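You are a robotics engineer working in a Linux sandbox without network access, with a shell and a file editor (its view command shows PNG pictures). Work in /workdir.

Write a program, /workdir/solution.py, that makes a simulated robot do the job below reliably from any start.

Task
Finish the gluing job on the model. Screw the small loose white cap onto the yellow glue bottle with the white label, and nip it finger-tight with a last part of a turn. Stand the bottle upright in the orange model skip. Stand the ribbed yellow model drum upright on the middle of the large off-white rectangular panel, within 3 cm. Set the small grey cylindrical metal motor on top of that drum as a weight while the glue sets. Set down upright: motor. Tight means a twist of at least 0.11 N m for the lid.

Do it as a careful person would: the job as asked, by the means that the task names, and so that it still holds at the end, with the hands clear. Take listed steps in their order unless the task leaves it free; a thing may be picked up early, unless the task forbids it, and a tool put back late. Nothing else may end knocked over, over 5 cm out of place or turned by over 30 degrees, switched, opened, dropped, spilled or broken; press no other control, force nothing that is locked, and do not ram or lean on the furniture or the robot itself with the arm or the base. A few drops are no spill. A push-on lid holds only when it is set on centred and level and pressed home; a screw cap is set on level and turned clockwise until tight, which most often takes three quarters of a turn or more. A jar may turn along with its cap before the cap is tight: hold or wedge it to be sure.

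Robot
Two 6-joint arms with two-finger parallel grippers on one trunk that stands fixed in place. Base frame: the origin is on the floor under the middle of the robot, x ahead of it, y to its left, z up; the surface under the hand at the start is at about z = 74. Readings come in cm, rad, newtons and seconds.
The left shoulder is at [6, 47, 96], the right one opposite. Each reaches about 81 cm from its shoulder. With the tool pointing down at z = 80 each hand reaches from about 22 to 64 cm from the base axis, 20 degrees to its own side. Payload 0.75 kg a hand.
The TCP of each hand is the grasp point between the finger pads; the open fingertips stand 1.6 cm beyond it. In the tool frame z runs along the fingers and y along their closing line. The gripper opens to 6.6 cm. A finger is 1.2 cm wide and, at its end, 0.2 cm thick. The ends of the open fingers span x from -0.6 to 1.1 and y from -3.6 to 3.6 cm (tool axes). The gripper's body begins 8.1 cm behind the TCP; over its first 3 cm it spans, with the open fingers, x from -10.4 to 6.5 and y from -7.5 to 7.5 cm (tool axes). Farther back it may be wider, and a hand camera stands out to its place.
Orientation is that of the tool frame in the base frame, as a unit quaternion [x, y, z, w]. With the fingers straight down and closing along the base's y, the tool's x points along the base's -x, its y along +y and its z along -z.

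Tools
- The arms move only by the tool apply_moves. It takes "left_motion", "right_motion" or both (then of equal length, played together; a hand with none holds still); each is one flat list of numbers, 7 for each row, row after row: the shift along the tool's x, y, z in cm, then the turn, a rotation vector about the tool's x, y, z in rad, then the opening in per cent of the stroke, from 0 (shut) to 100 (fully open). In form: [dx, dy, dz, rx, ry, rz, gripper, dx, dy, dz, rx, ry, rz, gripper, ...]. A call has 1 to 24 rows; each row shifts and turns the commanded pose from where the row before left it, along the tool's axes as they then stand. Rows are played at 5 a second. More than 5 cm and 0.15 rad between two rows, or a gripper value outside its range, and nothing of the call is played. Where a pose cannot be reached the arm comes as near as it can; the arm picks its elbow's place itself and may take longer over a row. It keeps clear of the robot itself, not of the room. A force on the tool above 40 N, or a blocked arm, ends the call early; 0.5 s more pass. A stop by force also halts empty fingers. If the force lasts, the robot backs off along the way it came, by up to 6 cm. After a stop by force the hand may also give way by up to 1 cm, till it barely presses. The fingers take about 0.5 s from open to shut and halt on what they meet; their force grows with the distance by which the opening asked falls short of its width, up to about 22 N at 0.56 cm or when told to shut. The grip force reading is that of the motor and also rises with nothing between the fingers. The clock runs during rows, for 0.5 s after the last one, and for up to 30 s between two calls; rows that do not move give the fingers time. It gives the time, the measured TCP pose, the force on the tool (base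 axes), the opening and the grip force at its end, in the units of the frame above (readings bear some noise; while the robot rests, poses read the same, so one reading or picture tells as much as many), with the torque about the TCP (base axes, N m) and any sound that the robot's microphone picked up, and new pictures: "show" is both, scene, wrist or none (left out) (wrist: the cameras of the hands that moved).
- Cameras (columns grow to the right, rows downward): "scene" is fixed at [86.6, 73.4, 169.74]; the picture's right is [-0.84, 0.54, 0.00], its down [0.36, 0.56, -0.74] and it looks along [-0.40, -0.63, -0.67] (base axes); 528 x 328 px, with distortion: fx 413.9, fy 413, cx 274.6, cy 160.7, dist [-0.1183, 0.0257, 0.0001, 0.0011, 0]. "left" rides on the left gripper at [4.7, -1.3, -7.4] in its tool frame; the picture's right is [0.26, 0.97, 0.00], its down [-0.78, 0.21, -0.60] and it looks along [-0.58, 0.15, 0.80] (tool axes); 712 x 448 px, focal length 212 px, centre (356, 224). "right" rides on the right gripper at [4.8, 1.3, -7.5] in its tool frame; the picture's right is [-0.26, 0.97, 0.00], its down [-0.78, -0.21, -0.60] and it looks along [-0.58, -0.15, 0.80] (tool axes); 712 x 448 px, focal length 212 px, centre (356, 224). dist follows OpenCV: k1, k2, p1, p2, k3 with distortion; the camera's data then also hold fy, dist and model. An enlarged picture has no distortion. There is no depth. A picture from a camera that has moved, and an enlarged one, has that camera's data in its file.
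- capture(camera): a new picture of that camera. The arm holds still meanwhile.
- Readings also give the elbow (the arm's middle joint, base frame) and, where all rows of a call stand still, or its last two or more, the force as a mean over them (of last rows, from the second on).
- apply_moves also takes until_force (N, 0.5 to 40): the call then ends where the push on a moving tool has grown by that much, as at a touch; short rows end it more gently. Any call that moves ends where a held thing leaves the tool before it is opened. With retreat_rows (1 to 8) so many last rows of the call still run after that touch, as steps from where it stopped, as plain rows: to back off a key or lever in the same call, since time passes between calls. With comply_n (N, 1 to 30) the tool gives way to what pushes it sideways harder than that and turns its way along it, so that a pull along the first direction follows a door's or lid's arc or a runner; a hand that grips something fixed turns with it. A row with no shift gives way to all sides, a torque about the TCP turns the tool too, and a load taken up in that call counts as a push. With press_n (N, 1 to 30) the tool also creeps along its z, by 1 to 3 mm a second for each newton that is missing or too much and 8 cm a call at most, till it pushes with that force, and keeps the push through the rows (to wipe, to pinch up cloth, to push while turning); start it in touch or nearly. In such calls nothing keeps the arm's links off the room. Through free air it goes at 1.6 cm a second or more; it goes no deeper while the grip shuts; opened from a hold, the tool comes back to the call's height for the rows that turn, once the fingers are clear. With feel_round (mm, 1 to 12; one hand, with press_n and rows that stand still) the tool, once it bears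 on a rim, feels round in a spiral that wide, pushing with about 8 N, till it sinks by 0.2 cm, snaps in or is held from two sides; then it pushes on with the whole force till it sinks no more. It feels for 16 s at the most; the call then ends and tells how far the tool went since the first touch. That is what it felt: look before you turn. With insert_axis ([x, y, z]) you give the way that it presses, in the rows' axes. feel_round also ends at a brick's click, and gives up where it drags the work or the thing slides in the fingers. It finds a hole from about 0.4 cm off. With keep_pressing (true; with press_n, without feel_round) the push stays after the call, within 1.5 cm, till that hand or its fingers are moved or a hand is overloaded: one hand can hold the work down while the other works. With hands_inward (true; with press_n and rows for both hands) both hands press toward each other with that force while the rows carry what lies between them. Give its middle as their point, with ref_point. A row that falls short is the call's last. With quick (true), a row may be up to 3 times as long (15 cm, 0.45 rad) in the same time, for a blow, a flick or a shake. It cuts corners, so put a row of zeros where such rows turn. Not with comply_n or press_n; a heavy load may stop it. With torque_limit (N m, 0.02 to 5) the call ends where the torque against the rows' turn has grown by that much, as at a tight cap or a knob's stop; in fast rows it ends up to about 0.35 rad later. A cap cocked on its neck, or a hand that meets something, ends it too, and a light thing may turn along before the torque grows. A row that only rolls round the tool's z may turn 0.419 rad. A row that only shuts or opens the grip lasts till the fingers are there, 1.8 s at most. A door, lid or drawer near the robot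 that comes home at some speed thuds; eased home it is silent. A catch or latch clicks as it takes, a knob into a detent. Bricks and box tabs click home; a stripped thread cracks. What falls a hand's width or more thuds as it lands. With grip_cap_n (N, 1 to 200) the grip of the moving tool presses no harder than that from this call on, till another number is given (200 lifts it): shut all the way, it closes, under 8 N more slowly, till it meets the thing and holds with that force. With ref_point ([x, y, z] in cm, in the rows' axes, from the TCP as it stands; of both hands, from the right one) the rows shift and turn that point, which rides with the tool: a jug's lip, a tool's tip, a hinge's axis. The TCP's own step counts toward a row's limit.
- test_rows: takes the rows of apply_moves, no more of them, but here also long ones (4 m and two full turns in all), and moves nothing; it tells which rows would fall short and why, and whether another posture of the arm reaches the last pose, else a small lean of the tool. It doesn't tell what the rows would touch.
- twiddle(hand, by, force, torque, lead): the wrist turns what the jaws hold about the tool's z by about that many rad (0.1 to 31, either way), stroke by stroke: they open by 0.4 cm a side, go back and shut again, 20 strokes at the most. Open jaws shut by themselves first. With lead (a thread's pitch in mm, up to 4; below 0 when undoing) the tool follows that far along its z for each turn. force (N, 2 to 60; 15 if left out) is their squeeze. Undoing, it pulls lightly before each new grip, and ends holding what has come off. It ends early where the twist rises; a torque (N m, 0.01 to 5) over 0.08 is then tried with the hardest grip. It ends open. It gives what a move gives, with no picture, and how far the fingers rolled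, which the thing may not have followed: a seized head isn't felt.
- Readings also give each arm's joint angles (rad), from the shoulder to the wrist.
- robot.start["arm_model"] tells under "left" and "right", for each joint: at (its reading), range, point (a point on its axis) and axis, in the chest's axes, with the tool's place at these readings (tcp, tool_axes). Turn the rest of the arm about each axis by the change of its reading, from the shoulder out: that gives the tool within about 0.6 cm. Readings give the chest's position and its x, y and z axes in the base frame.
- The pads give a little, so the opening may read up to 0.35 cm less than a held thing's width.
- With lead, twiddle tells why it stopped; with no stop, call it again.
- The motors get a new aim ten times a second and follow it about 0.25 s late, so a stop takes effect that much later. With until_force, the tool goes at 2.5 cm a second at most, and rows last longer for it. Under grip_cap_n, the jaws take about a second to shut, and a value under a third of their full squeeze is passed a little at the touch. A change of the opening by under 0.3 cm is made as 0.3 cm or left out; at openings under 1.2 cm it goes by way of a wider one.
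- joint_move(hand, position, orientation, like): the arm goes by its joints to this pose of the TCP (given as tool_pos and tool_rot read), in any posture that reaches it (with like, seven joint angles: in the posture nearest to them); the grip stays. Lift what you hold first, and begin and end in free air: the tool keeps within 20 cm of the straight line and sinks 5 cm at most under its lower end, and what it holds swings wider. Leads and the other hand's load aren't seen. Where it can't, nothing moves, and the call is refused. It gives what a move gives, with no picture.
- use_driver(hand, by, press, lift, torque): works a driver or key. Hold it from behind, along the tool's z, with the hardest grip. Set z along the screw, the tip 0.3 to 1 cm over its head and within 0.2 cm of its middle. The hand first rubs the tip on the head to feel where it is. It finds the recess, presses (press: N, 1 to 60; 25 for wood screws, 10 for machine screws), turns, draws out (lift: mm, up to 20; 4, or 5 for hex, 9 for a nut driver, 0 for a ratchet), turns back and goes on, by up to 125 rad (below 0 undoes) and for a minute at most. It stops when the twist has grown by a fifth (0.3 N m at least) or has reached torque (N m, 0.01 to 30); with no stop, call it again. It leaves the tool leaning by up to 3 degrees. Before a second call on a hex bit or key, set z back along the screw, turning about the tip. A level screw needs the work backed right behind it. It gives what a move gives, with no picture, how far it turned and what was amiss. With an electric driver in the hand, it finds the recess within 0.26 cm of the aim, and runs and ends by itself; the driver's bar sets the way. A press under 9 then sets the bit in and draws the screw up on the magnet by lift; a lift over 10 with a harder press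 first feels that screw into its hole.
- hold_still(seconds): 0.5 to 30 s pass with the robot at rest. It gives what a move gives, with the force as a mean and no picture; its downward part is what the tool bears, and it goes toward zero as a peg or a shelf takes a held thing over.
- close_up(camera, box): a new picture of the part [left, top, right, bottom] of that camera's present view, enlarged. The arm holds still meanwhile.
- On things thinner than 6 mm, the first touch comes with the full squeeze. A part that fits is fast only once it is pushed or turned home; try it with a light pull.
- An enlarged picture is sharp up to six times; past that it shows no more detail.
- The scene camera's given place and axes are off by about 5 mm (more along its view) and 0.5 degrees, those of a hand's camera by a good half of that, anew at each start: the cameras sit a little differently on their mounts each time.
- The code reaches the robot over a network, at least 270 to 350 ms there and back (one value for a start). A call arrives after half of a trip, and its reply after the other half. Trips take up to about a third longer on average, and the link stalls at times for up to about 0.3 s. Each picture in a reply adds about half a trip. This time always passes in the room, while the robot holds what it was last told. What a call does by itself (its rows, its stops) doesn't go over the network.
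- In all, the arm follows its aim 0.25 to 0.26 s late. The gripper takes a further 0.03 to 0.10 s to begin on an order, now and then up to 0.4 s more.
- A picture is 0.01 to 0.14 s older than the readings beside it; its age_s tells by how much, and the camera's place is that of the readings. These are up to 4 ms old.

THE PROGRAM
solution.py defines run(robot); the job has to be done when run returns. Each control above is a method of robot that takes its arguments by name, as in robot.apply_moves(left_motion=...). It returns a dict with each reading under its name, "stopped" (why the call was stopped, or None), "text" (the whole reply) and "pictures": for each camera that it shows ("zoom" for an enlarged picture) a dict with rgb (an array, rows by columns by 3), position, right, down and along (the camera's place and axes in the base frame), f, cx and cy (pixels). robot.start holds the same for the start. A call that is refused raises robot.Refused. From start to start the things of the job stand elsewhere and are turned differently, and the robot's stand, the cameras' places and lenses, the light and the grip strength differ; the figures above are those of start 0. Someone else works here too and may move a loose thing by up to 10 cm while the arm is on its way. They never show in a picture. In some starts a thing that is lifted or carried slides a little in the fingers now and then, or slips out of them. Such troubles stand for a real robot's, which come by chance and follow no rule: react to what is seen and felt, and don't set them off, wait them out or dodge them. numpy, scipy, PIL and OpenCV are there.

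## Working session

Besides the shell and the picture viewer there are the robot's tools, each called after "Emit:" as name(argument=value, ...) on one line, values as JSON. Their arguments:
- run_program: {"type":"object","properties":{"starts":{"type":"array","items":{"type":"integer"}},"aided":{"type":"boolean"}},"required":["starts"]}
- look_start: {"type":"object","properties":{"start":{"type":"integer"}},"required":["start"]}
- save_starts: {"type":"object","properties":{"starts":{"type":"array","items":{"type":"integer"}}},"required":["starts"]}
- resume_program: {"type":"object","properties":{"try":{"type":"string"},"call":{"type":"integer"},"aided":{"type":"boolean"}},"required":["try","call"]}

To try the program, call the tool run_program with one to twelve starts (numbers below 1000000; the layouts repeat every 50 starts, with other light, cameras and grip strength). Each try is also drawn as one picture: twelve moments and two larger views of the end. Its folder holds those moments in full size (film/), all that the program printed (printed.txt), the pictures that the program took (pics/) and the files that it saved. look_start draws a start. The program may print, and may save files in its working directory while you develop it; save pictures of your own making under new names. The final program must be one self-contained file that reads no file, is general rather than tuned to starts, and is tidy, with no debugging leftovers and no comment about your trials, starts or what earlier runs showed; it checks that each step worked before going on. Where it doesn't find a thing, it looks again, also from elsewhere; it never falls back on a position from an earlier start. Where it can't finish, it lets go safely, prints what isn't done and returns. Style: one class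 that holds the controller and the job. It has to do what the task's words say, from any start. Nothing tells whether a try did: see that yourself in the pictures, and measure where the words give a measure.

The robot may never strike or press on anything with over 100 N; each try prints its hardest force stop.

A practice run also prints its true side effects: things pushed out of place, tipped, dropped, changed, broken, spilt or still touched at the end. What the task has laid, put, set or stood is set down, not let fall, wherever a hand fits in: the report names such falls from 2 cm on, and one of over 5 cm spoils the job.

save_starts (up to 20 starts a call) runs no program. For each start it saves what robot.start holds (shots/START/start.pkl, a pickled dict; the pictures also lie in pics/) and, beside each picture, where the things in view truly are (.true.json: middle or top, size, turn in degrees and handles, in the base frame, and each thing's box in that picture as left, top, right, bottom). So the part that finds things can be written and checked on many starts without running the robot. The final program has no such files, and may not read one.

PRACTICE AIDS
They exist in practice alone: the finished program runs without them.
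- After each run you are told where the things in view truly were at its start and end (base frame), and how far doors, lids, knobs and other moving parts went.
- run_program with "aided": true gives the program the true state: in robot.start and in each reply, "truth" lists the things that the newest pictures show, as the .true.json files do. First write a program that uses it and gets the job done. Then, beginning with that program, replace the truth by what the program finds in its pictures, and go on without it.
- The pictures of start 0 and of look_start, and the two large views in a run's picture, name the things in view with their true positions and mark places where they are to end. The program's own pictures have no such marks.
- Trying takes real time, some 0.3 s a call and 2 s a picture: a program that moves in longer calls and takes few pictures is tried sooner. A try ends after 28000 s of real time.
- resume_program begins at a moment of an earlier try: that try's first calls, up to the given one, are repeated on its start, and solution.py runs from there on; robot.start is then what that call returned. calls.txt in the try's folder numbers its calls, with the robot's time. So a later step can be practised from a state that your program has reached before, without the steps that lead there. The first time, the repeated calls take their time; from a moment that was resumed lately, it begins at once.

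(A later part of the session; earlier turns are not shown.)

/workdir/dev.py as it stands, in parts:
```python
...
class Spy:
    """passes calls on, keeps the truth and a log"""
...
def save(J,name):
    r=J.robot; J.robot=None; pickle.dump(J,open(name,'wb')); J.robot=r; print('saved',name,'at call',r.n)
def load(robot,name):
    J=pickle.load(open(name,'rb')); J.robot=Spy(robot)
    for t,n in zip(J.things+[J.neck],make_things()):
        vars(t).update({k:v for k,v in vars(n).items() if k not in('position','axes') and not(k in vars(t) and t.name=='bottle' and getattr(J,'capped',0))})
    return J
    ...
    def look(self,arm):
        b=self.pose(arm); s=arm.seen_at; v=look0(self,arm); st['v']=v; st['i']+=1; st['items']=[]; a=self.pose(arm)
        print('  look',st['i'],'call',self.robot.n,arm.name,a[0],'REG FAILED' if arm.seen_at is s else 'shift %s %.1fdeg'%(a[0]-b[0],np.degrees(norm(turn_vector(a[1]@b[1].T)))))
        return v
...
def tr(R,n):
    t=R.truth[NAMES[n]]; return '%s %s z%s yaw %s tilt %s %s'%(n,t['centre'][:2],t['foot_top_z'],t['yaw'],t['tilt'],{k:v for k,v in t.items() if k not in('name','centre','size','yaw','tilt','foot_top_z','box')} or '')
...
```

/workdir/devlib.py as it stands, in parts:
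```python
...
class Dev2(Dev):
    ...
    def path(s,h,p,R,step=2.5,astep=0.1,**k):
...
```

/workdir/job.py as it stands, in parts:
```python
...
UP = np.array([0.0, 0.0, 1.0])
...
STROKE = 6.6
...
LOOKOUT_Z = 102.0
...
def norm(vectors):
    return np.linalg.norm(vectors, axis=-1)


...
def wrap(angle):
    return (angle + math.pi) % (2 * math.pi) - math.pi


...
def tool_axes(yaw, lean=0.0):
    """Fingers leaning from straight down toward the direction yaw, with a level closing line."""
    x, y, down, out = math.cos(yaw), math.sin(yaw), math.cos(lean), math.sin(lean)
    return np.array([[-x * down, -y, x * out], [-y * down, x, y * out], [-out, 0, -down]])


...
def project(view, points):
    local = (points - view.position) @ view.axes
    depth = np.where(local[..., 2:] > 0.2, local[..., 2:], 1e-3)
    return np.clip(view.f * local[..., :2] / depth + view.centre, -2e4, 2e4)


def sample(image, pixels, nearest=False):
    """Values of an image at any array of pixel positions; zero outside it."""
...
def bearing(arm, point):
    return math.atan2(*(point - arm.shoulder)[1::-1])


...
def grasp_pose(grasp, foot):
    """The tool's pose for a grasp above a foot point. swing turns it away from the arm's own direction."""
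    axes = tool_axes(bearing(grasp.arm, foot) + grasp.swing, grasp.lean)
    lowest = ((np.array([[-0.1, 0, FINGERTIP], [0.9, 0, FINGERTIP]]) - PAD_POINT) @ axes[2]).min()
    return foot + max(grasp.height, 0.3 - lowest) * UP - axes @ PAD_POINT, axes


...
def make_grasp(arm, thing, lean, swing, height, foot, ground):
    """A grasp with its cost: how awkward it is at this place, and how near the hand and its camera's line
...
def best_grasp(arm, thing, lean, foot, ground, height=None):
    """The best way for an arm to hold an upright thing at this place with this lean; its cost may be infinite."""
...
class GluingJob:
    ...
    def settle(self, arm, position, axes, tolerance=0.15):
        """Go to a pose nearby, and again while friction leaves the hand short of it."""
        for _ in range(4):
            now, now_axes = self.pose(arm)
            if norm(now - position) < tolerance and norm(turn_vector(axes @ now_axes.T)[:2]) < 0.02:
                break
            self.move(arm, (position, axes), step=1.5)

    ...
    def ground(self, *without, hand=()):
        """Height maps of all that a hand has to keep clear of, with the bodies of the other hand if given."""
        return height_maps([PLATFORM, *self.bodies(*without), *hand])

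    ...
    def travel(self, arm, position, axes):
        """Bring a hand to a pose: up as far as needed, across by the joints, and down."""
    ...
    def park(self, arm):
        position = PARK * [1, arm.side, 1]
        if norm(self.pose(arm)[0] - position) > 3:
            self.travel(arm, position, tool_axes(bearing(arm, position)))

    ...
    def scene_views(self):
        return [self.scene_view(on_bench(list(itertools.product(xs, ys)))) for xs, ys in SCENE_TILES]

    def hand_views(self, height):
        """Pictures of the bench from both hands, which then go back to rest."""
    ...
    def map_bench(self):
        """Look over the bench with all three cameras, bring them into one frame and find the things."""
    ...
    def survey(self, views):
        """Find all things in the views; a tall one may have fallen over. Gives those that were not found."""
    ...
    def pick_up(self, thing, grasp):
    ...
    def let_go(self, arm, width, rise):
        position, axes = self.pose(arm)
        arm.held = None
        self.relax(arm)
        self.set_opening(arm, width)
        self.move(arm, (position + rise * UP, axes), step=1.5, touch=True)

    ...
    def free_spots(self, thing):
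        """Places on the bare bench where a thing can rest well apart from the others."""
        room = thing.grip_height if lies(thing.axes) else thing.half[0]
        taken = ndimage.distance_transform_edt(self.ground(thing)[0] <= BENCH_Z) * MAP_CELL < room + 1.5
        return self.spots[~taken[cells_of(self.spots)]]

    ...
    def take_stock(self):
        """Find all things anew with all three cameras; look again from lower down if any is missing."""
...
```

Emit:
run_program(starts=[1,2,3,5,6,8], aided=true)

```text
start 1: the program ran to its end; ended at 134 s after 71 calls; force stops 0; side effects: none; picture: runs/041_start1/film.png
truly, at the start (base frame, cm): glue bottle middle [40.7, -6.3, 78.9], turned -88.0 degrees; model skip middle [58.0, -19.5, 76.3], turned 0.0 degrees; yellow model drum middle [29.2, -15.1, 77.1], turned 136.0 degrees; spare floor panel middle [39.3, 16.4, 74.4], turned -36.0 degrees; drive motor middle [47.0, -7.2, 76.8], turned -50.0 degrees; lid middle [49.0, 2.0, 74.8], turned -90.0 degrees; stray screw middle [53.0, 15.5, 74.2], turned -35.0 degrees; spare wheel middle [57.0, -44.5, 75.1], turned -90.0 degrees; model timber middle [63.5, -33.8, 74.7], turned -85.0 degrees; model timber middle [66.0, -27.5, 74.7], turned -104.0 degrees; model timber middle [65.0, -36.0, 74.7], turned -86.0 degrees; cup of nuts middle [70.5, -18.5, 77.0], turned -90.0 degrees; paint brush middle [66.4, 9.1, 74.5], turned 5.0 degrees; green battery middle [58.0, -55.0, 75.0], turned -86.0 degrees
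truly, at the end (base frame, cm): glue bottle middle [40.7, -6.3, 78.9], turned -88.0 degrees; model skip middle [58.0, -19.5, 76.3], turned 0.0 degrees; yellow model drum middle [35.1, -20.2, 77.1], turned 138.0 degrees; spare floor panel middle [39.3, 16.4, 74.4], turned -36.0 degrees; drive motor middle [46.4, -3.2, 76.8], turned -58.0 degrees; near cab door middle [27.5, -74.5, 89.9], turned to 0.0 degrees (shut 0.0, open 80.0); stray screw middle [54.1, -38.1, 74.2], turned 20.0 degrees; far cab door middle [44.9, -74.5, 89.9], turned to 0.0 degrees (shut 0.0, open 80.0); spare wheel middle [57.0, -44.5, 75.1], turned -90.0 degrees; stray screw middle [53.2, -25.7, 74.2], turned -106.0 degrees; loading ramp middle [57.0, 47.7, 74.6], turned -90.0 degrees; truck front wheels middle [36.2, -76.5, 78.3], turned to -0.0 degrees (shut 0.0, open 360.0); green battery middle [58.0, -55.0, 75.0], turned -86.0 degrees; model truck middle [36.2, -95.7, 88.5], turned -90.0 degrees
truly, parts that move: near cab door turns from 0 (shut) to 80 (open) degrees: 0 at the start, 0 to 0 on the way, 0 at the end; far cab door turns from 0 (shut) to 80 (open) degrees: 0 at the start, 0 to 0 on the way, 0 at the end; truck front wheels turns from 0 (shut) to 360 (open) degrees: -0 at the start, -0 to -0 on the way, -0 at the end
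pushed drum toward -57 drum [35.1, -20.2] z[74.0, 80.3] yaw 138.0 tilt 0 
pushed motor toward 106 motor [46.4, -3.2] z[74.0, 79.6] yaw -58.0 tilt 0 
saved toppled.pkl at call 51
lost []
drum [ 34.54 -19.84  77.15] [0. 0. 1.] 0 | drum [35.1, -20.2] z[74.0, 80.3] yaw 138.0 tilt 0 
motor [45.91 -2.9  76.8 ] [0. 0. 1.] 0 | motor [46.4, -3.2] z[74.0, 79.6] yaw -58.0 tilt 0 
bottle [40.21 -5.98 78.9 ] [0. 0. 1.] 0 | bottle [40.7, -6.3] z[74.0, 83.8] yaw -88.0 tilt 0

start 2: the program ran to its end; ended at 136 s after 71 calls; force stops 0; side effects: none; picture: runs/041_start2/film.png
truly, at the start (base frame, cm): glue bottle middle [42.5, -12.6, 78.9], turned 86.0 degrees; model skip middle [53.0, -19.5, 76.3], turned 0.0 degrees; yellow model drum middle [26.7, -9.9, 77.1], turned -1.0 degrees; spare floor panel middle [29.2, 17.5, 74.4], turned -56.0 degrees; drive motor middle [25.5, 0.5, 76.8], turned -162.0 degrees; lid middle [44.0, 2.0, 74.8], turned -90.0 degrees; stray screw middle [48.0, 15.5, 74.2], turned -35.0 degrees; stray screw middle [48.2, -25.7, 74.2], turned -106.0 degrees; paint brush middle [61.4, 9.1, 74.5], turned 5.0 degrees; model timber middle [58.5, -33.8, 74.7], turned -85.0 degrees; model timber middle [61.0, -27.5, 74.7], turned -104.0 degrees; yellow duster middle [62.3, -4.4, 74.0], its own corners [[52.3, 6.0, 74.1], [51.7, -13.8, 74.1], [71.6, -14.4, 74.2], [72.2, 5.3, 74.1]], 100% lying open; paint stirrer middle [64.1, 13.4, 74.4], turned -10.0 degrees; cup of nuts middle [65.5, -18.5, 77.0], turned -90.0 degrees; spare wheel middle [52.0, -44.5, 75.1], turned -90.0 degrees; model timber middle [60.0, -36.0, 74.7], turned -86.0 degrees
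truly, at the end (base frame, cm): glue bottle middle [42.5, -12.6, 78.9], turned 86.0 degrees; model skip middle [53.0, -19.5, 76.3], turned 0.0 degrees; yellow model drum middle [31.3, -8.7, 77.1], turned -1.0 degrees; spare floor panel middle [29.2, 17.5, 74.4], turned -56.0 degrees; drive motor middle [25.5, 0.5, 76.8], turned -162.0 degrees; stray screw middle [46.4, 34.3, 74.2], turned -111.0 degrees; near cab door middle [22.5, -74.5, 89.9], turned to 0.0 degrees (shut 0.0, open 80.0); spare wheel middle [52.0, -44.5, 75.1], turned -90.0 degrees; stray screw middle [48.2, -25.7, 74.2], turned -106.0 degrees; loading ramp middle [52.0, 47.7, 74.6], turned -90.0 degrees; far cab door middle [39.9, -74.5, 89.9], turned to 0.0 degrees (shut 0.0, open 80.0); green battery middle [53.0, -55.0, 75.0], turned -86.0 degrees; stray screw middle [48.0, 15.5, 74.2], turned -35.0 degrees; truck front wheels middle [31.2, -76.5, 78.3], turned to -0.0 degrees (shut 0.0, open 360.0); model timber middle [58.5, -33.8, 74.7], turned -85.0 degrees; model truck middle [31.2, -95.7, 88.5], turned -90.0 degrees
truly, parts that move: near cab door turns from 0 (shut) to 80 (open) degrees: 0 at the start, 0 to 0 on the way, 0 at the end; far cab door turns from 0 (shut) to 80 (open) degrees: 0 at the start, 0 to 0 on the way, 0 at the end; truck front wheels turns from 0 (shut) to 360 (open) degrees: -0 at the start, -0 to -0 on the way, -0 at the end; drill switch turns from 0 (shut) to 24 (open) degrees: -0 at the start, -0 to -0 on the way, -0 at the end
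pushed drum toward 14 drum [31.3, -8.7] z[74.0, 80.3] yaw -1.0 tilt 0 
pushed motor toward 171 motor [25.5, 0.5] z[74.0, 79.6] yaw -162.0 tilt 0 
saved toppled.pkl at call 51
lost []
drum [31.21 -9.16 77.15] [0. 0. 1.] 0 | drum [31.3, -8.7] z[74.0, 80.3] yaw -1.0 tilt 0 
motor [25.34  0.06 76.8 ] [0. 0. 1.] 0 | motor [25.5, 0.5] z[74.0, 79.6] yaw -162.0 tilt 0 
bottle [ 42.46 -13.01  78.9 ] [0. 0. 1.] 0 | bottle [42.5, -12.6] z[74.0, 83.8] yaw 86.0 tilt 0

start 3: the program ran to its end; ended at 120 s after 62 calls; force stops 0; side effects: none; picture: runs/041_start3/film.png
truly, at the start (base frame, cm): glue bottle middle [39.7, -16.7, 78.9], turned -26.0 degrees; model skip middle [50.1, -16.8, 76.3], turned 12.0 degrees; yellow model drum middle [45.5, -28.3, 77.1], turned 31.0 degrees; spare floor panel middle [45.3, 24.5, 74.4], turned -180.0 degrees; drive motor middle [35.9, 10.4, 76.8], turned -97.0 degrees; lid middle [49.0, 2.0, 74.8], turned -90.0 degrees
truly, at the end (base frame, cm): glue bottle middle [39.7, -16.7, 78.9], turned -26.0 degrees; model skip middle [50.1, -16.8, 76.3], turned 12.0 degrees; yellow model drum middle [41.6, -30.9, 77.1], turned 26.0 degrees; spare floor panel middle [45.3, 24.5, 74.4], turned -180.0 degrees; drive motor middle [35.9, 10.4, 76.8], turned -97.0 degrees; near cab door middle [27.5, -74.5, 89.9], turned to 0.0 degrees (shut 0.0, open 80.0); stray screw middle [51.4, 34.3, 74.2], turned -111.0 degrees; stray screw middle [53.2, -25.7, 74.2], turned -106.0 degrees; spare wheel middle [57.0, -44.5, 75.1], turned -90.0 degrees; far cab door middle [44.9, -74.5, 89.9], turned to 0.0 degrees (shut 0.0, open 80.0); loading ramp middle [57.0, 47.7, 74.6], turned -90.0 degrees; truck front wheels middle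 [36.2, -76.5, 78.3], turned to -0.0 degrees (shut 0.0, open 360.0); green battery middle [58.0, -55.0, 75.0], turned -86.0 degrees
truly, parts that move: near cab door turns from 0 (shut) to 80 (open) degrees: 0 at the start, 0 to 0 on the way, 0 at the end; far cab door turns from 0 (shut) to 80 (open) degrees: 0 at the start, 0 to 0 on the way, 0 at the end; truck front wheels turns from 0 (shut) to 360 (open) degrees: -0 at the start, -0 to -0 on the way, -0 at the end
pushed drum toward -143 drum [41.6, -30.9] z[74.0, 80.3] yaw 26.0 tilt 0 
no way motor
saved toppled.pkl at call 42
lost []
drum [ 41.25 -31.36  77.15] [0. 0. 1.] 0 | drum [41.6, -30.9] z[74.0, 80.3] yaw 26.0 tilt 0 
motor [35.59 10.18 76.8 ] [0. 0. 1.] 0 | motor [35.9, 10.4] z[74.0, 79.6] yaw -97.0 tilt 0 
bottle [ 39.36 -17.11  78.9 ] [0. 0. 1.] 0 | bottle [39.7, -16.7] z[74.0, 83.8] yaw -26.0 tilt 0

start 5: the program ran to its end; ended at 156 s after 85 calls; force stops 0; side effects: none; picture: runs/041_start5/film.png
truly, at the start (base frame, cm): glue bottle middle [47.2, -13.7, 78.9], turned 155.0 degrees; model skip middle [58.0, -24.5, 76.3], turned 0.0 degrees; yellow model drum middle [44.1, -27.5, 77.1], turned -90.0 degrees; spare floor panel middle [41.5, 17.3, 74.4], turned 81.0 degrees; drive motor middle [32.8, -4.2, 76.8], turned -74.0 degrees; lid middle [49.0, -3.0, 74.8], turned -90.0 degrees; stray screw middle [53.2, -30.7, 74.2], turned -106.0 degrees; stray screw middle [51.4, 29.3, 74.2], turned -111.0 degrees; paint brush middle [66.4, 4.1, 74.5], turned 5.0 degrees; paint stirrer middle [69.1, 8.4, 74.4], turned -10.0 degrees; model timber middle [63.5, -38.8, 74.7], turned -85.0 degrees; model timber middle [66.0, -32.5, 74.7], turned -104.0 degrees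; yellow duster middle [67.3, -9.4, 74.0], its own corners [[57.3, 1.0, 74.1], [56.7, -18.8, 74.1], [76.6, -19.4, 74.2], [77.2, 0.3, 74.1]], 100% lying open; spare wheel middle [57.0, -49.5, 75.1], turned -90.0 degrees; cup of nuts middle [70.5, -23.5, 77.0], turned -90.0 degrees
truly, at the end (base frame, cm): glue bottle middle [45.8, -9.9, 78.9], turned 166.0 degrees; model skip middle [58.0, -24.5, 76.3], turned 0.0 degrees; yellow model drum middle [43.3, -23.1, 77.1], turned -87.0 degrees; spare floor panel middle [41.5, 17.3, 74.4], turned 81.0 degrees; drive motor middle [35.3, -7.6, 76.8], turned -63.0 degrees; stray screw middle [53.2, -30.7, 74.2], turned -106.0 degrees; near cab door middle [27.5, -79.5, 89.9], turned to 0.0 degrees (shut 0.0, open 80.0); loading ramp middle [57.0, 42.7, 74.6], turned -90.0 degrees; spare wheel middle [57.0, -49.5, 75.1], turned -90.0 degrees
truly, parts that move: near cab door turns from 0 (shut) to 80 (open) degrees: 0 at the start, 0 to 0 on the way, 0 at the end
pushed drum toward 99 drum [43.3, -23.1] z[74.0, 80.3] yaw -87.0 tilt 0 
pushed motor toward -57 motor [35.3, -7.6] z[74.0, 79.6] yaw -63.0 tilt 0 
pushed bottle toward 107 bottle [45.8, -9.9] z[74.0, 83.8] yaw 166.0 tilt 0 
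saved toppled.pkl at call 65
lost []
drum [ 43.46 -23.52  77.15] [0. 0. 1.] 0 | drum [43.3, -23.1] z[74.0, 80.3] yaw -87.0 tilt 0 
motor [35.36 -7.84 76.8 ] [0. 0. 1.] 0 | motor [35.3, -7.6] z[74.0, 79.6] yaw -63.0 tilt 0 
bottle [ 45.99 -10.18  78.9 ] [0. 0. 1.] 0 | bottle [45.8, -9.9] z[74.0, 83.8] yaw 166.0 tilt 0

start 6: the program ran to its end; ended at 157 s after 86 calls; force stops 0; side effects: none; picture: runs/041_start6/film.png
truly, at the start (base frame, cm): glue bottle middle [47.5, -5.7, 78.9], turned -99.0 degrees; model skip middle [58.0, -19.5, 76.3], turned 0.0 degrees; yellow model drum middle [32.1, -10.7, 77.1], turned 85.0 degrees; spare floor panel middle [35.2, 15.8, 74.4], turned -59.0 degrees; drive motor middle [40.4, -10.4, 76.8], turned -52.0 degrees; lid middle [49.0, 2.0, 74.8], turned -90.0 degrees; paint brush middle [66.4, 9.1, 74.5], turned 5.0 degrees; yellow duster middle [67.3, -4.4, 74.0], its own corners [[57.3, 6.0, 74.1], [56.7, -13.8, 74.1], [76.6, -14.4, 74.2], [77.2, 5.3, 74.1]], 100% lying open; paint stirrer middle [69.1, 13.4, 74.4], turned -10.0 degrees; spare wheel middle [57.0, -44.5, 75.1], turned -90.0 degrees
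truly, at the end (base frame, cm): glue bottle middle [44.9, -3.0, 78.9], turned -93.0 degrees; model skip middle [58.0, -19.5, 76.3], turned 0.0 degrees; yellow model drum middle [34.3, -7.1, 77.1], turned 77.0 degrees; spare floor panel middle [35.2, 15.8, 74.4], turned -59.0 degrees; drive motor middle [38.2, -14.4, 76.8], turned -61.0 degrees; near cab door middle [27.5, -74.5, 89.9], turned to 0.0 degrees (shut 0.0, open 80.0); stray screw middle [51.4, 34.3, 74.2], turned -111.0 degrees; far cab door middle [44.9, -74.5, 89.9], turned to 0.0 degrees (shut 0.0, open 80.0); spare wheel middle [57.0, -44.5, 75.1], turned -90.0 degrees; stray screw middle [53.2, -25.7, 74.2], turned -106.0 degrees; loading ramp middle [57.0, 47.7, 74.6], turned -90.0 degrees; truck front wheels middle [36.2, -76.5, 78.3], turned to -0.0 degrees (shut 0.0, open 360.0); green battery middle [58.0, -55.0, 75.0], turned -86.0 degrees; model truck middle [36.2, -95.7, 88.5], turned -90.0 degrees
truly, parts that move: near cab door turns from 0 (shut) to 80 (open) degrees: 0 at the start, 0 to 0 on the way, 0 at the end; far cab door turns from 0 (shut) to 80 (open) degrees: 0 at the start, 0 to 0 on the way, 0 at the end; truck front wheels turns from 0 (shut) to 360 (open) degrees: -0 at the start, -0 to -0 on the way, -0 at the end
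pushed drum toward 65 drum [34.3, -7.1] z[74.0, 80.3] yaw 77.0 tilt 0 
pushed motor toward -115 motor [38.2, -14.4] z[74.0, 79.6] yaw -61.0 tilt 0 
pushed bottle toward 134 bottle [44.9, -3.0] z[74.0, 83.8] yaw -93.0 tilt 0 
saved toppled.pkl at call 66
lost []
drum [34.13 -6.9  77.15] [0. 0. 1.] 0 | drum [34.3, -7.1] z[74.0, 80.3] yaw 77.0 tilt 0 
motor [ 38.07 -14.24  76.8 ] [0. 0. 1.] 0 | motor [38.2, -14.4] z[74.0, 79.6] yaw -61.0 tilt 0 
bottle [44.85 -2.75 78.9 ] [0. 0. 1.] 0 | bottle [44.9, -3.0] z[74.0, 83.8] yaw -93.0 tilt 0

start 8: the program ran to its end; ended at 144 s after 76 calls; force stops 0; side effects: none; picture: runs/041_start8/film.png
truly, at the start (base frame, cm): glue bottle middle [44.9, -1.9, 78.9], turned -149.0 degrees; model skip middle [63.0, -14.5, 76.3], turned 0.0 degrees; yellow model drum middle [52.0, -15.7, 77.1], turned 133.0 degrees; spare floor panel middle [49.1, 19.9, 74.4], turned -82.0 degrees; drive motor middle [36.9, -3.7, 76.8], turned 177.0 degrees; lid middle [54.0, 7.0, 74.8], turned -90.0 degrees
truly, at the end (base frame, cm): glue bottle middle [44.9, -1.9, 78.9], turned -149.0 degrees; model skip middle [63.0, -14.5, 76.3], turned 0.0 degrees; yellow model drum middle [48.4, -12.7, 77.1], turned 120.0 degrees; spare floor panel middle [49.1, 19.9, 74.4], turned -82.0 degrees; drive motor middle [38.4, -0.3, 76.8], turned 156.0 degrees; near cab door middle [32.5, -69.5, 89.9], turned to 0.0 degrees (shut 0.0, open 80.0); far cab door middle [49.9, -69.5, 89.9], turned to 0.0 degrees (shut 0.0, open 80.0); truck front wheels middle [41.2, -71.5, 78.3], turned to -0.0 degrees (shut 0.0, open 360.0); model truck middle [41.2, -90.7, 88.5], turned -90.0 degrees; stray screw middle [59.1, -33.1, 74.2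], turned 20.0 degrees
truly, parts that move: near cab door turns from 0 (shut) to 80 (open) degrees: 0 at the start, 0 to 0 on the way, 0 at the end; far cab door turns from 0 (shut) to 80 (open) degrees: 0 at the start, 0 to 0 on the way, 0 at the end; truck front wheels turns from 0 (shut) to 360 (open) degrees: -0 at the start, -0 to -0 on the way, -0 at the end
pushed drum toward 146 drum [48.4, -12.7] z[74.0, 80.3] yaw 120.0 tilt 0 
pushed motor toward 81 motor [38.4, -0.3] z[74.0, 79.6] yaw 156.0 tilt 0 
no way bottle
saved toppled.pkl at call 56
lost []
drum [ 48.57 -12.56  77.15] [0. 0. 1.] 0 | drum [48.4, -12.7] z[74.0, 80.3] yaw 120.0 tilt 0 
motor [38.4   0.12 76.8 ] [0. 0. 1.] 0 | motor [38.4, -0.3] z[74.0, 79.6] yaw 156.0 tilt 0 
bottle [45.04 -1.63 78.9 ] [0. 0. 1.] 0 | bottle [44.9, -1.9] z[74.0, 83.8] yaw -149.0 tilt 0
```

```bash
cd /workdir && cat > solution.py <<'E'
import sys; sys.path.insert(0,'/workdir')
from dev import *
def topple(J,th,rng):
    g=J.ground(th); lean=math.radians(62)
    take=min((best_grasp(a,th,lean,th.position,g) for a in J.arms),key=lambda x:x.cost); arm=take.arm
    if take.cost==math.inf: print('no way',th.name); return
    th.axes,keep=tool_axes(0,math.pi/2),th.axes; spots=J.free_spots(th); th.axes=keep
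    for i in range(300):
        spot=spots[rng.integers(len(spots))]
        lv=make_grasp(arm,th,0.0,rng.uniform(-2.8,2.8),th.grip_height*math.cos(lean)+th.half[0]*math.sin(lean)+0.4,spot,g)
        if lv.cost<2 and norm(spot-th.position)<15: break
    else: print('no way',th.name); return
    J.pick_up(th,take); p,ax=grasp_pose(lv,spot); J.travel(arm,p+2*UP,ax); J.look(arm); J.settle(arm,p,ax,0.3); J.let_go(arm,STROKE,7); J.park(arm)
    yaw=wrap(bearing(arm,spot)+lv.swing); th.axes=tool_axes(yaw,math.pi/2); th.position=spot+th.half[0]*UP-th.axes[:,2]*th.grip_height
    print('pushed',th.name,'toward %.0f'%np.degrees(yaw),tr(J.robot,th.name)); return yaw
def run(robot):
    R=Spy(robot); J=GluingJob(R); J.map_bench(); rng=np.random.default_rng(int(J.drum.position[0]*100)); yaws={}; old={t.name:(t.position,t.axes) for t in J.things}
    import io,contextlib
    with contextlib.redirect_stdout(io.StringIO()) as f:
      for th in (J.drum,J.motor,J.bottle):
        try: yaws[th.name]=topple(J,th,rng)
        except Setback as e: print('no way',e); J.take_stock()
    print('\n'.join(l for l in f.getvalue().split('\n') if l.startswith(('pushed','no way'))))
    for t in J.things: t.position,t.axes=old[t.name]
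    views=J.hand_views(LOOKOUT_Z)+J.scene_views()
    for v in views: v.bench=None
    r=J.robot; J.robot=None; pickle.dump((J,views,R.truth,yaws),open('lying.pkl','wb')); J.robot=r
    print('lost',[t.name for t in J.survey(views)]); save(J,'toppled.pkl')
    for t in (J.drum,J.motor,J.bottle): print(t.name,t.position+t.axes[:,2]*t.height/2,t.axes[:,2],'%.0f'%np.degrees(math.atan2(*t.axes[1::-1,2])),'|',tr(R,t.name))
E
```

```text
(no output)
```

Emit:
run_program(starts=[1,3,5,8], aided=true)

```text
start 1: the program ran to its end; ended at 190 s after 97 calls; force stops 0; side effects: drum tipped; picture: runs/042_start1/film.png
truly, at the start (base frame, cm): glue bottle middle [40.7, -6.3, 78.9], turned -88.0 degrees; model skip middle [58.0, -19.5, 76.3], turned 0.0 degrees; yellow model drum middle [29.2, -15.1, 77.1], turned 136.0 degrees; spare floor panel middle [39.3, 16.4, 74.4], turned -36.0 degrees; drive motor middle [47.0, -7.2, 76.8], turned -50.0 degrees; lid middle [49.0, 2.0, 74.8], turned -90.0 degrees; stray screw middle [53.0, 15.5, 74.2], turned -35.0 degrees; spare wheel middle [57.0, -44.5, 75.1], turned -90.0 degrees; model timber middle [63.5, -33.8, 74.7], turned -85.0 degrees; model timber middle [66.0, -27.5, 74.7], turned -104.0 degrees; model timber middle [65.0, -36.0, 74.7], turned -86.0 degrees; cup of nuts middle [70.5, -18.5, 77.0], turned -90.0 degrees; paint brush middle [66.4, 9.1, 74.5], turned 5.0 degrees; green battery middle [58.0, -55.0, 75.0], turned -86.0 degrees
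truly, at the end (base frame, cm): glue bottle middle [40.7, -6.3, 78.9], turned -88.0 degrees; model skip middle [58.0, -19.5, 76.3], turned 0.0 degrees; yellow model drum middle [30.1, -4.9, 76.1], turned -12.0 degrees; spare floor panel middle [39.3, 16.4, 74.4], turned -36.0 degrees; drive motor middle [47.0, -7.2, 76.8], turned -50.0 degrees; near cab door middle [27.5, -74.5, 89.9], turned to 0.0 degrees (shut 0.0, open 80.0); stray screw middle [54.1, -38.1, 74.2], turned 20.0 degrees; far cab door middle [44.9, -74.5, 89.9], turned to 0.0 degrees (shut 0.0, open 80.0); spare wheel middle [57.0, -44.5, 75.1], turned -90.0 degrees; stray screw middle [53.2, -25.7, 74.2], turned -106.0 degrees; loading ramp middle [57.0, 47.7, 74.6], turned -90.0 degrees; truck front wheels middle [36.2, -76.5, 78.3], turned to -0.0 degrees (shut 0.0, open 360.0); green battery middle [58.0, -55.0, 75.0], turned -86.0 degrees; model truck middle [36.2, -95.7, 88.5], turned -90.0 degrees
truly, parts that move: near cab door turns from 0 (shut) to 80 (open) degrees: 0 at the start, 0 to 0 on the way, 0 at the end; far cab door turns from 0 (shut) to 80 (open) degrees: 0 at the start, 0 to 0 on the way, 0 at the end; truck front wheels turns from 0 (shut) to 360 (open) degrees: -0 at the start, -0 to -0 on the way, -0 at the end
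pushed drum toward 78 drum [30.1, -4.9] z[73.2, 79.0] yaw -12.0 tilt 90 
no way motor
no way the bottle is not where it was
lost []
saved toppled.pkl at call 97
drum [29.71 -4.48 76.1 ] [ 0.22  0.98 -0.  ] 78 | drum [30.1, -4.9] z[73.2, 79.0] yaw -12.0 tilt 90 
motor [46.5 -6.9 76.8] [0. 0. 1.] 0 | motor [47.0, -7.2] z[74.0, 79.6] yaw -50.0 tilt 0 
bottle [40.23 -5.95 78.9 ] [0. 0. 1.] 0 | bottle [40.7, -6.3] z[74.0, 83.8] yaw -88.0 tilt 0

start 3: the program ran to its end; ended at 238 s after 122 calls; force stops 0; side effects: drum tipped; picture: runs/042_start3/film.png
truly, at the start (base frame, cm): glue bottle middle [39.7, -16.7, 78.9], turned -26.0 degrees; model skip middle [50.1, -16.8, 76.3], turned 12.0 degrees; yellow model drum middle [45.5, -28.3, 77.1], turned 31.0 degrees; spare floor panel middle [45.3, 24.5, 74.4], turned -180.0 degrees; drive motor middle [35.9, 10.4, 76.8], turned -97.0 degrees; lid middle [49.0, 2.0, 74.8], turned -90.0 degrees
truly, at the end (base frame, cm): glue bottle middle [39.7, -16.7, 78.9], turned -26.0 degrees; model skip middle [50.1, -16.8, 76.3], turned 12.0 degrees; yellow model drum middle [35.8, -33.9, 76.1], turned 178.0 degrees; spare floor panel middle [45.3, 24.5, 74.4], turned -180.0 degrees; drive motor middle [35.9, 10.4, 76.8], turned -97.0 degrees; near cab door middle [27.5, -74.5, 89.9], turned to 0.0 degrees (shut 0.0, open 80.0); stray screw middle [51.4, 34.3, 74.2], turned -111.0 degrees; stray screw middle [53.2, -25.7, 74.2], turned -106.0 degrees; spare wheel middle [57.0, -44.5, 75.1], turned -90.0 degrees; far cab door middle [44.9, -74.5, 89.9], turned to 0.0 degrees (shut 0.0, open 80.0); loading ramp middle [57.0, 47.7, 74.6], turned -90.0 degrees; truck front wheels middle [36.2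, -76.5, 78.3], turned to -0.0 degrees (shut 0.0, open 360.0); green battery middle [58.0, -55.0, 75.0], turned -86.0 degrees
truly, parts that move: near cab door turns from 0 (shut) to 80 (open) degrees: 0 at the start, 0 to 0 on the way, 0 at the end; far cab door turns from 0 (shut) to 80 (open) degrees: 0 at the start, 0 to 0 on the way, 0 at the end; truck front wheels turns from 0 (shut) to 360 (open) degrees: -0 at the start, -0 to -0 on the way, -0 at the end
pushed drum toward 90 drum [35.8, -33.9] z[73.1, 79.1] yaw 178.0 tilt 90 
no way the motor is not where it was
no way the bottle is not where it was
lost []
saved toppled.pkl at call 122
drum [ 35.46 -34.43  76.1 ] [ 0.03  1.   -0.  ] 88 | drum [35.8, -33.9] z[73.1, 79.1] yaw 178.0 tilt 90 
motor [35.61 10.19 76.8 ] [0. 0. 1.] 0 | motor [35.9, 10.4] z[74.0, 79.6] yaw -97.0 tilt 0 
bottle [ 39.38 -17.09  78.9 ] [0. 0. 1.] 0 | bottle [39.7, -16.7] z[74.0, 83.8] yaw -26.0 tilt 0

start 5: the program ran to its end; ended at 232 s after 124 calls; force stops 0; side effects: drum tipped; picture: runs/042_start5/film.png
truly, at the start (base frame, cm): glue bottle middle [47.2, -13.7, 78.9], turned 155.0 degrees; model skip middle [58.0, -24.5, 76.3], turned 0.0 degrees; yellow model drum middle [44.1, -27.5, 77.1], turned -90.0 degrees; spare floor panel middle [41.5, 17.3, 74.4], turned 81.0 degrees; drive motor middle [32.8, -4.2, 76.8], turned -74.0 degrees; lid middle [49.0, -3.0, 74.8], turned -90.0 degrees; stray screw middle [53.2, -30.7, 74.2], turned -106.0 degrees; stray screw middle [51.4, 29.3, 74.2], turned -111.0 degrees; paint brush middle [66.4, 4.1, 74.5], turned 5.0 degrees; paint stirrer middle [69.1, 8.4, 74.4], turned -10.0 degrees; model timber middle [63.5, -38.8, 74.7], turned -85.0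 degrees; model timber middle [66.0, -32.5, 74.7], turned -104.0 degrees; yellow duster middle [67.3, -9.4, 74.0], its own corners [[57.3, 1.0, 74.1], [56.7, -18.8, 74.1], [76.6, -19.4, 74.2], [77.2, 0.3, 74.1]], 100% lying open; spare wheel middle [57.0, -49.5, 75.1], turned -90.0 degrees; cup of nuts middle [70.5, -23.5, 77.0], turned -90.0 degrees
truly, at the end (base frame, cm): glue bottle middle [47.2, -13.7, 78.9], turned 155.0 degrees; model skip middle [58.0, -24.5, 76.3], turned 0.0 degrees; yellow model drum middle [30.4, -27.3, 76.1], turned -55.0 degrees; spare floor panel middle [41.5, 17.3, 74.4], turned 81.0 degrees; drive motor middle [32.8, -4.2, 76.8], turned -74.0 degrees; stray screw middle [53.2, -30.7, 74.2], turned -106.0 degrees; near cab door middle [27.5, -79.5, 89.9], turned to 0.0 degrees (shut 0.0, open 80.0); loading ramp middle [57.0, 42.7, 74.6], turned -90.0 degrees; spare wheel middle [57.0, -49.5, 75.1], turned -90.0 degrees
truly, parts that move: near cab door turns from 0 (shut) to 80 (open) degrees: 0 at the start, 0 to 0 on the way, 0 at the end
pushed drum toward 34 drum [30.4, -27.3] z[73.3, 79.0] yaw -55.0 tilt 90 
no way the motor is not where it was
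no way the bottle is not where it was
lost []
saved toppled.pkl at call 124
drum [ 30.49 -27.78  76.1 ] [-0.82 -0.57 -0.  ] -145 | drum [30.4, -27.3] z[73.3, 79.0] yaw -55.0 tilt 90 
motor [32.86 -4.4  76.8 ] [0. 0. 1.] 0 | motor [32.8, -4.2] z[74.0, 79.6] yaw -74.0 tilt 0 
bottle [ 47.45 -14.    78.9 ] [0. 0. 1.] 0 | bottle [47.2, -13.7] z[74.0, 83.8] yaw 155.0 tilt 0

start 8: the program ran to its end; ended at 256 s after 132 calls; force stops 0; side effects: none; picture: runs/042_start8/film.png
truly, at the start (base frame, cm): glue bottle middle [44.9, -1.9, 78.9], turned -149.0 degrees; model skip middle [63.0, -14.5, 76.3], turned 0.0 degrees; yellow model drum middle [52.0, -15.7, 77.1], turned 133.0 degrees; spare floor panel middle [49.1, 19.9, 74.4], turned -82.0 degrees; drive motor middle [36.9, -3.7, 76.8], turned 177.0 degrees; lid middle [54.0, 7.0, 74.8], turned -90.0 degrees
truly, at the end (base frame, cm): glue bottle middle [44.9, -1.9, 78.9], turned -149.0 degrees; model skip middle [63.0, -14.5, 76.3], turned 0.0 degrees; yellow model drum middle [52.0, -15.7, 77.1], turned 133.0 degrees; spare floor panel middle [49.1, 19.9, 74.4], turned -82.0 degrees; drive motor middle [36.9, -3.7, 76.8], turned 177.0 degrees; near cab door middle [32.5, -69.5, 89.9], turned to 0.0 degrees (shut 0.0, open 80.0); far cab door middle [49.9, -69.5, 89.9], turned to 0.0 degrees (shut 0.0, open 80.0); truck front wheels middle [41.2, -71.5, 78.3], turned to -0.0 degrees (shut 0.0, open 360.0); model truck middle [41.2, -90.7, 88.5], turned -90.0 degrees; stray screw middle [59.1, -33.1, 74.2], turned 20.0 degrees
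truly, parts that move: near cab door turns from 0 (shut) to 80 (open) degrees: 0 at the start, 0 to 0 on the way, 0 at the end; far cab door turns from 0 (shut) to 80 (open) degrees: 0 at the start, 0 to 0 on the way, 0 at the end; truck front wheels turns from 0 (shut) to 360 (open) degrees: -0 at the start, -0 to -0 on the way, -0 at the end
no way the panel has been moved
no way the motor is not where it was
no way the bottle is not where it was
lost []
saved toppled.pkl at call 132
drum [ 52.15 -15.71  77.15] [0. 0. 1.] 0 | drum [52.0, -15.7] z[74.0, 80.3] yaw 133.0 tilt 0 
motor [36.83 -3.43 76.8 ] [0. 0. 1.] 0 | motor [36.9, -3.7] z[74.0, 79.6] yaw 177.0 tilt 0 
bottle [45.   -1.63 78.9 ] [0. 0. 1.] 0 | bottle [44.9, -1.9] z[74.0, 83.8] yaw -149.0 tilt 0
```

```bash
cd /workdir && cat > t25.py <<'E'
from dev import *
import glob
rows=[]
for f in sorted(glob.glob('runs/042_start[135]/lying.pkl')):
    J,views,T,yaws=pickle.load(open(f,'rb')); J.survey(views); d=J.drum
    if d.axes[:2,2]@[np.cos(yaws['drum']),np.sin(yaws['drum'])]<0: d.position,d.axes=d.position+d.axes[:,2]*d.height,d.axes*[1,-1,-1]
    for end in (1,0):
        c=d.position+d.axes[:,2]*d.height*end; n=d.axes[:,2]*(2*end-1); row=[]
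        g=np.dstack(np.mgrid[-2.4:2.4:96j,-2.4:2.4:96j]); pts=c+g@d.axes[:,:2].T
        for v in views:
            cos=(v.position-c)@n/norm(v.position-c)
            if cos>0.12 and sample(v.clear,project(v,pts)).mean()>0.8:
                im=sample(v.rgb,project(v,pts)).copy(); cv2.putText(im,'%.2f'%cos,(0,10),0,0.35,(255,255,255)); row.append(im)
        rows.append(np.hstack((row+[np.zeros((96,96,3),np.uint8)]*8)[:8]))
cv2.imwrite('v/ends.png',cv2.resize(np.vstack(rows),None,fx=1.3,fy=1.3)[...,::-1])
E
python3 t25.py
```

```text
(no output)
```

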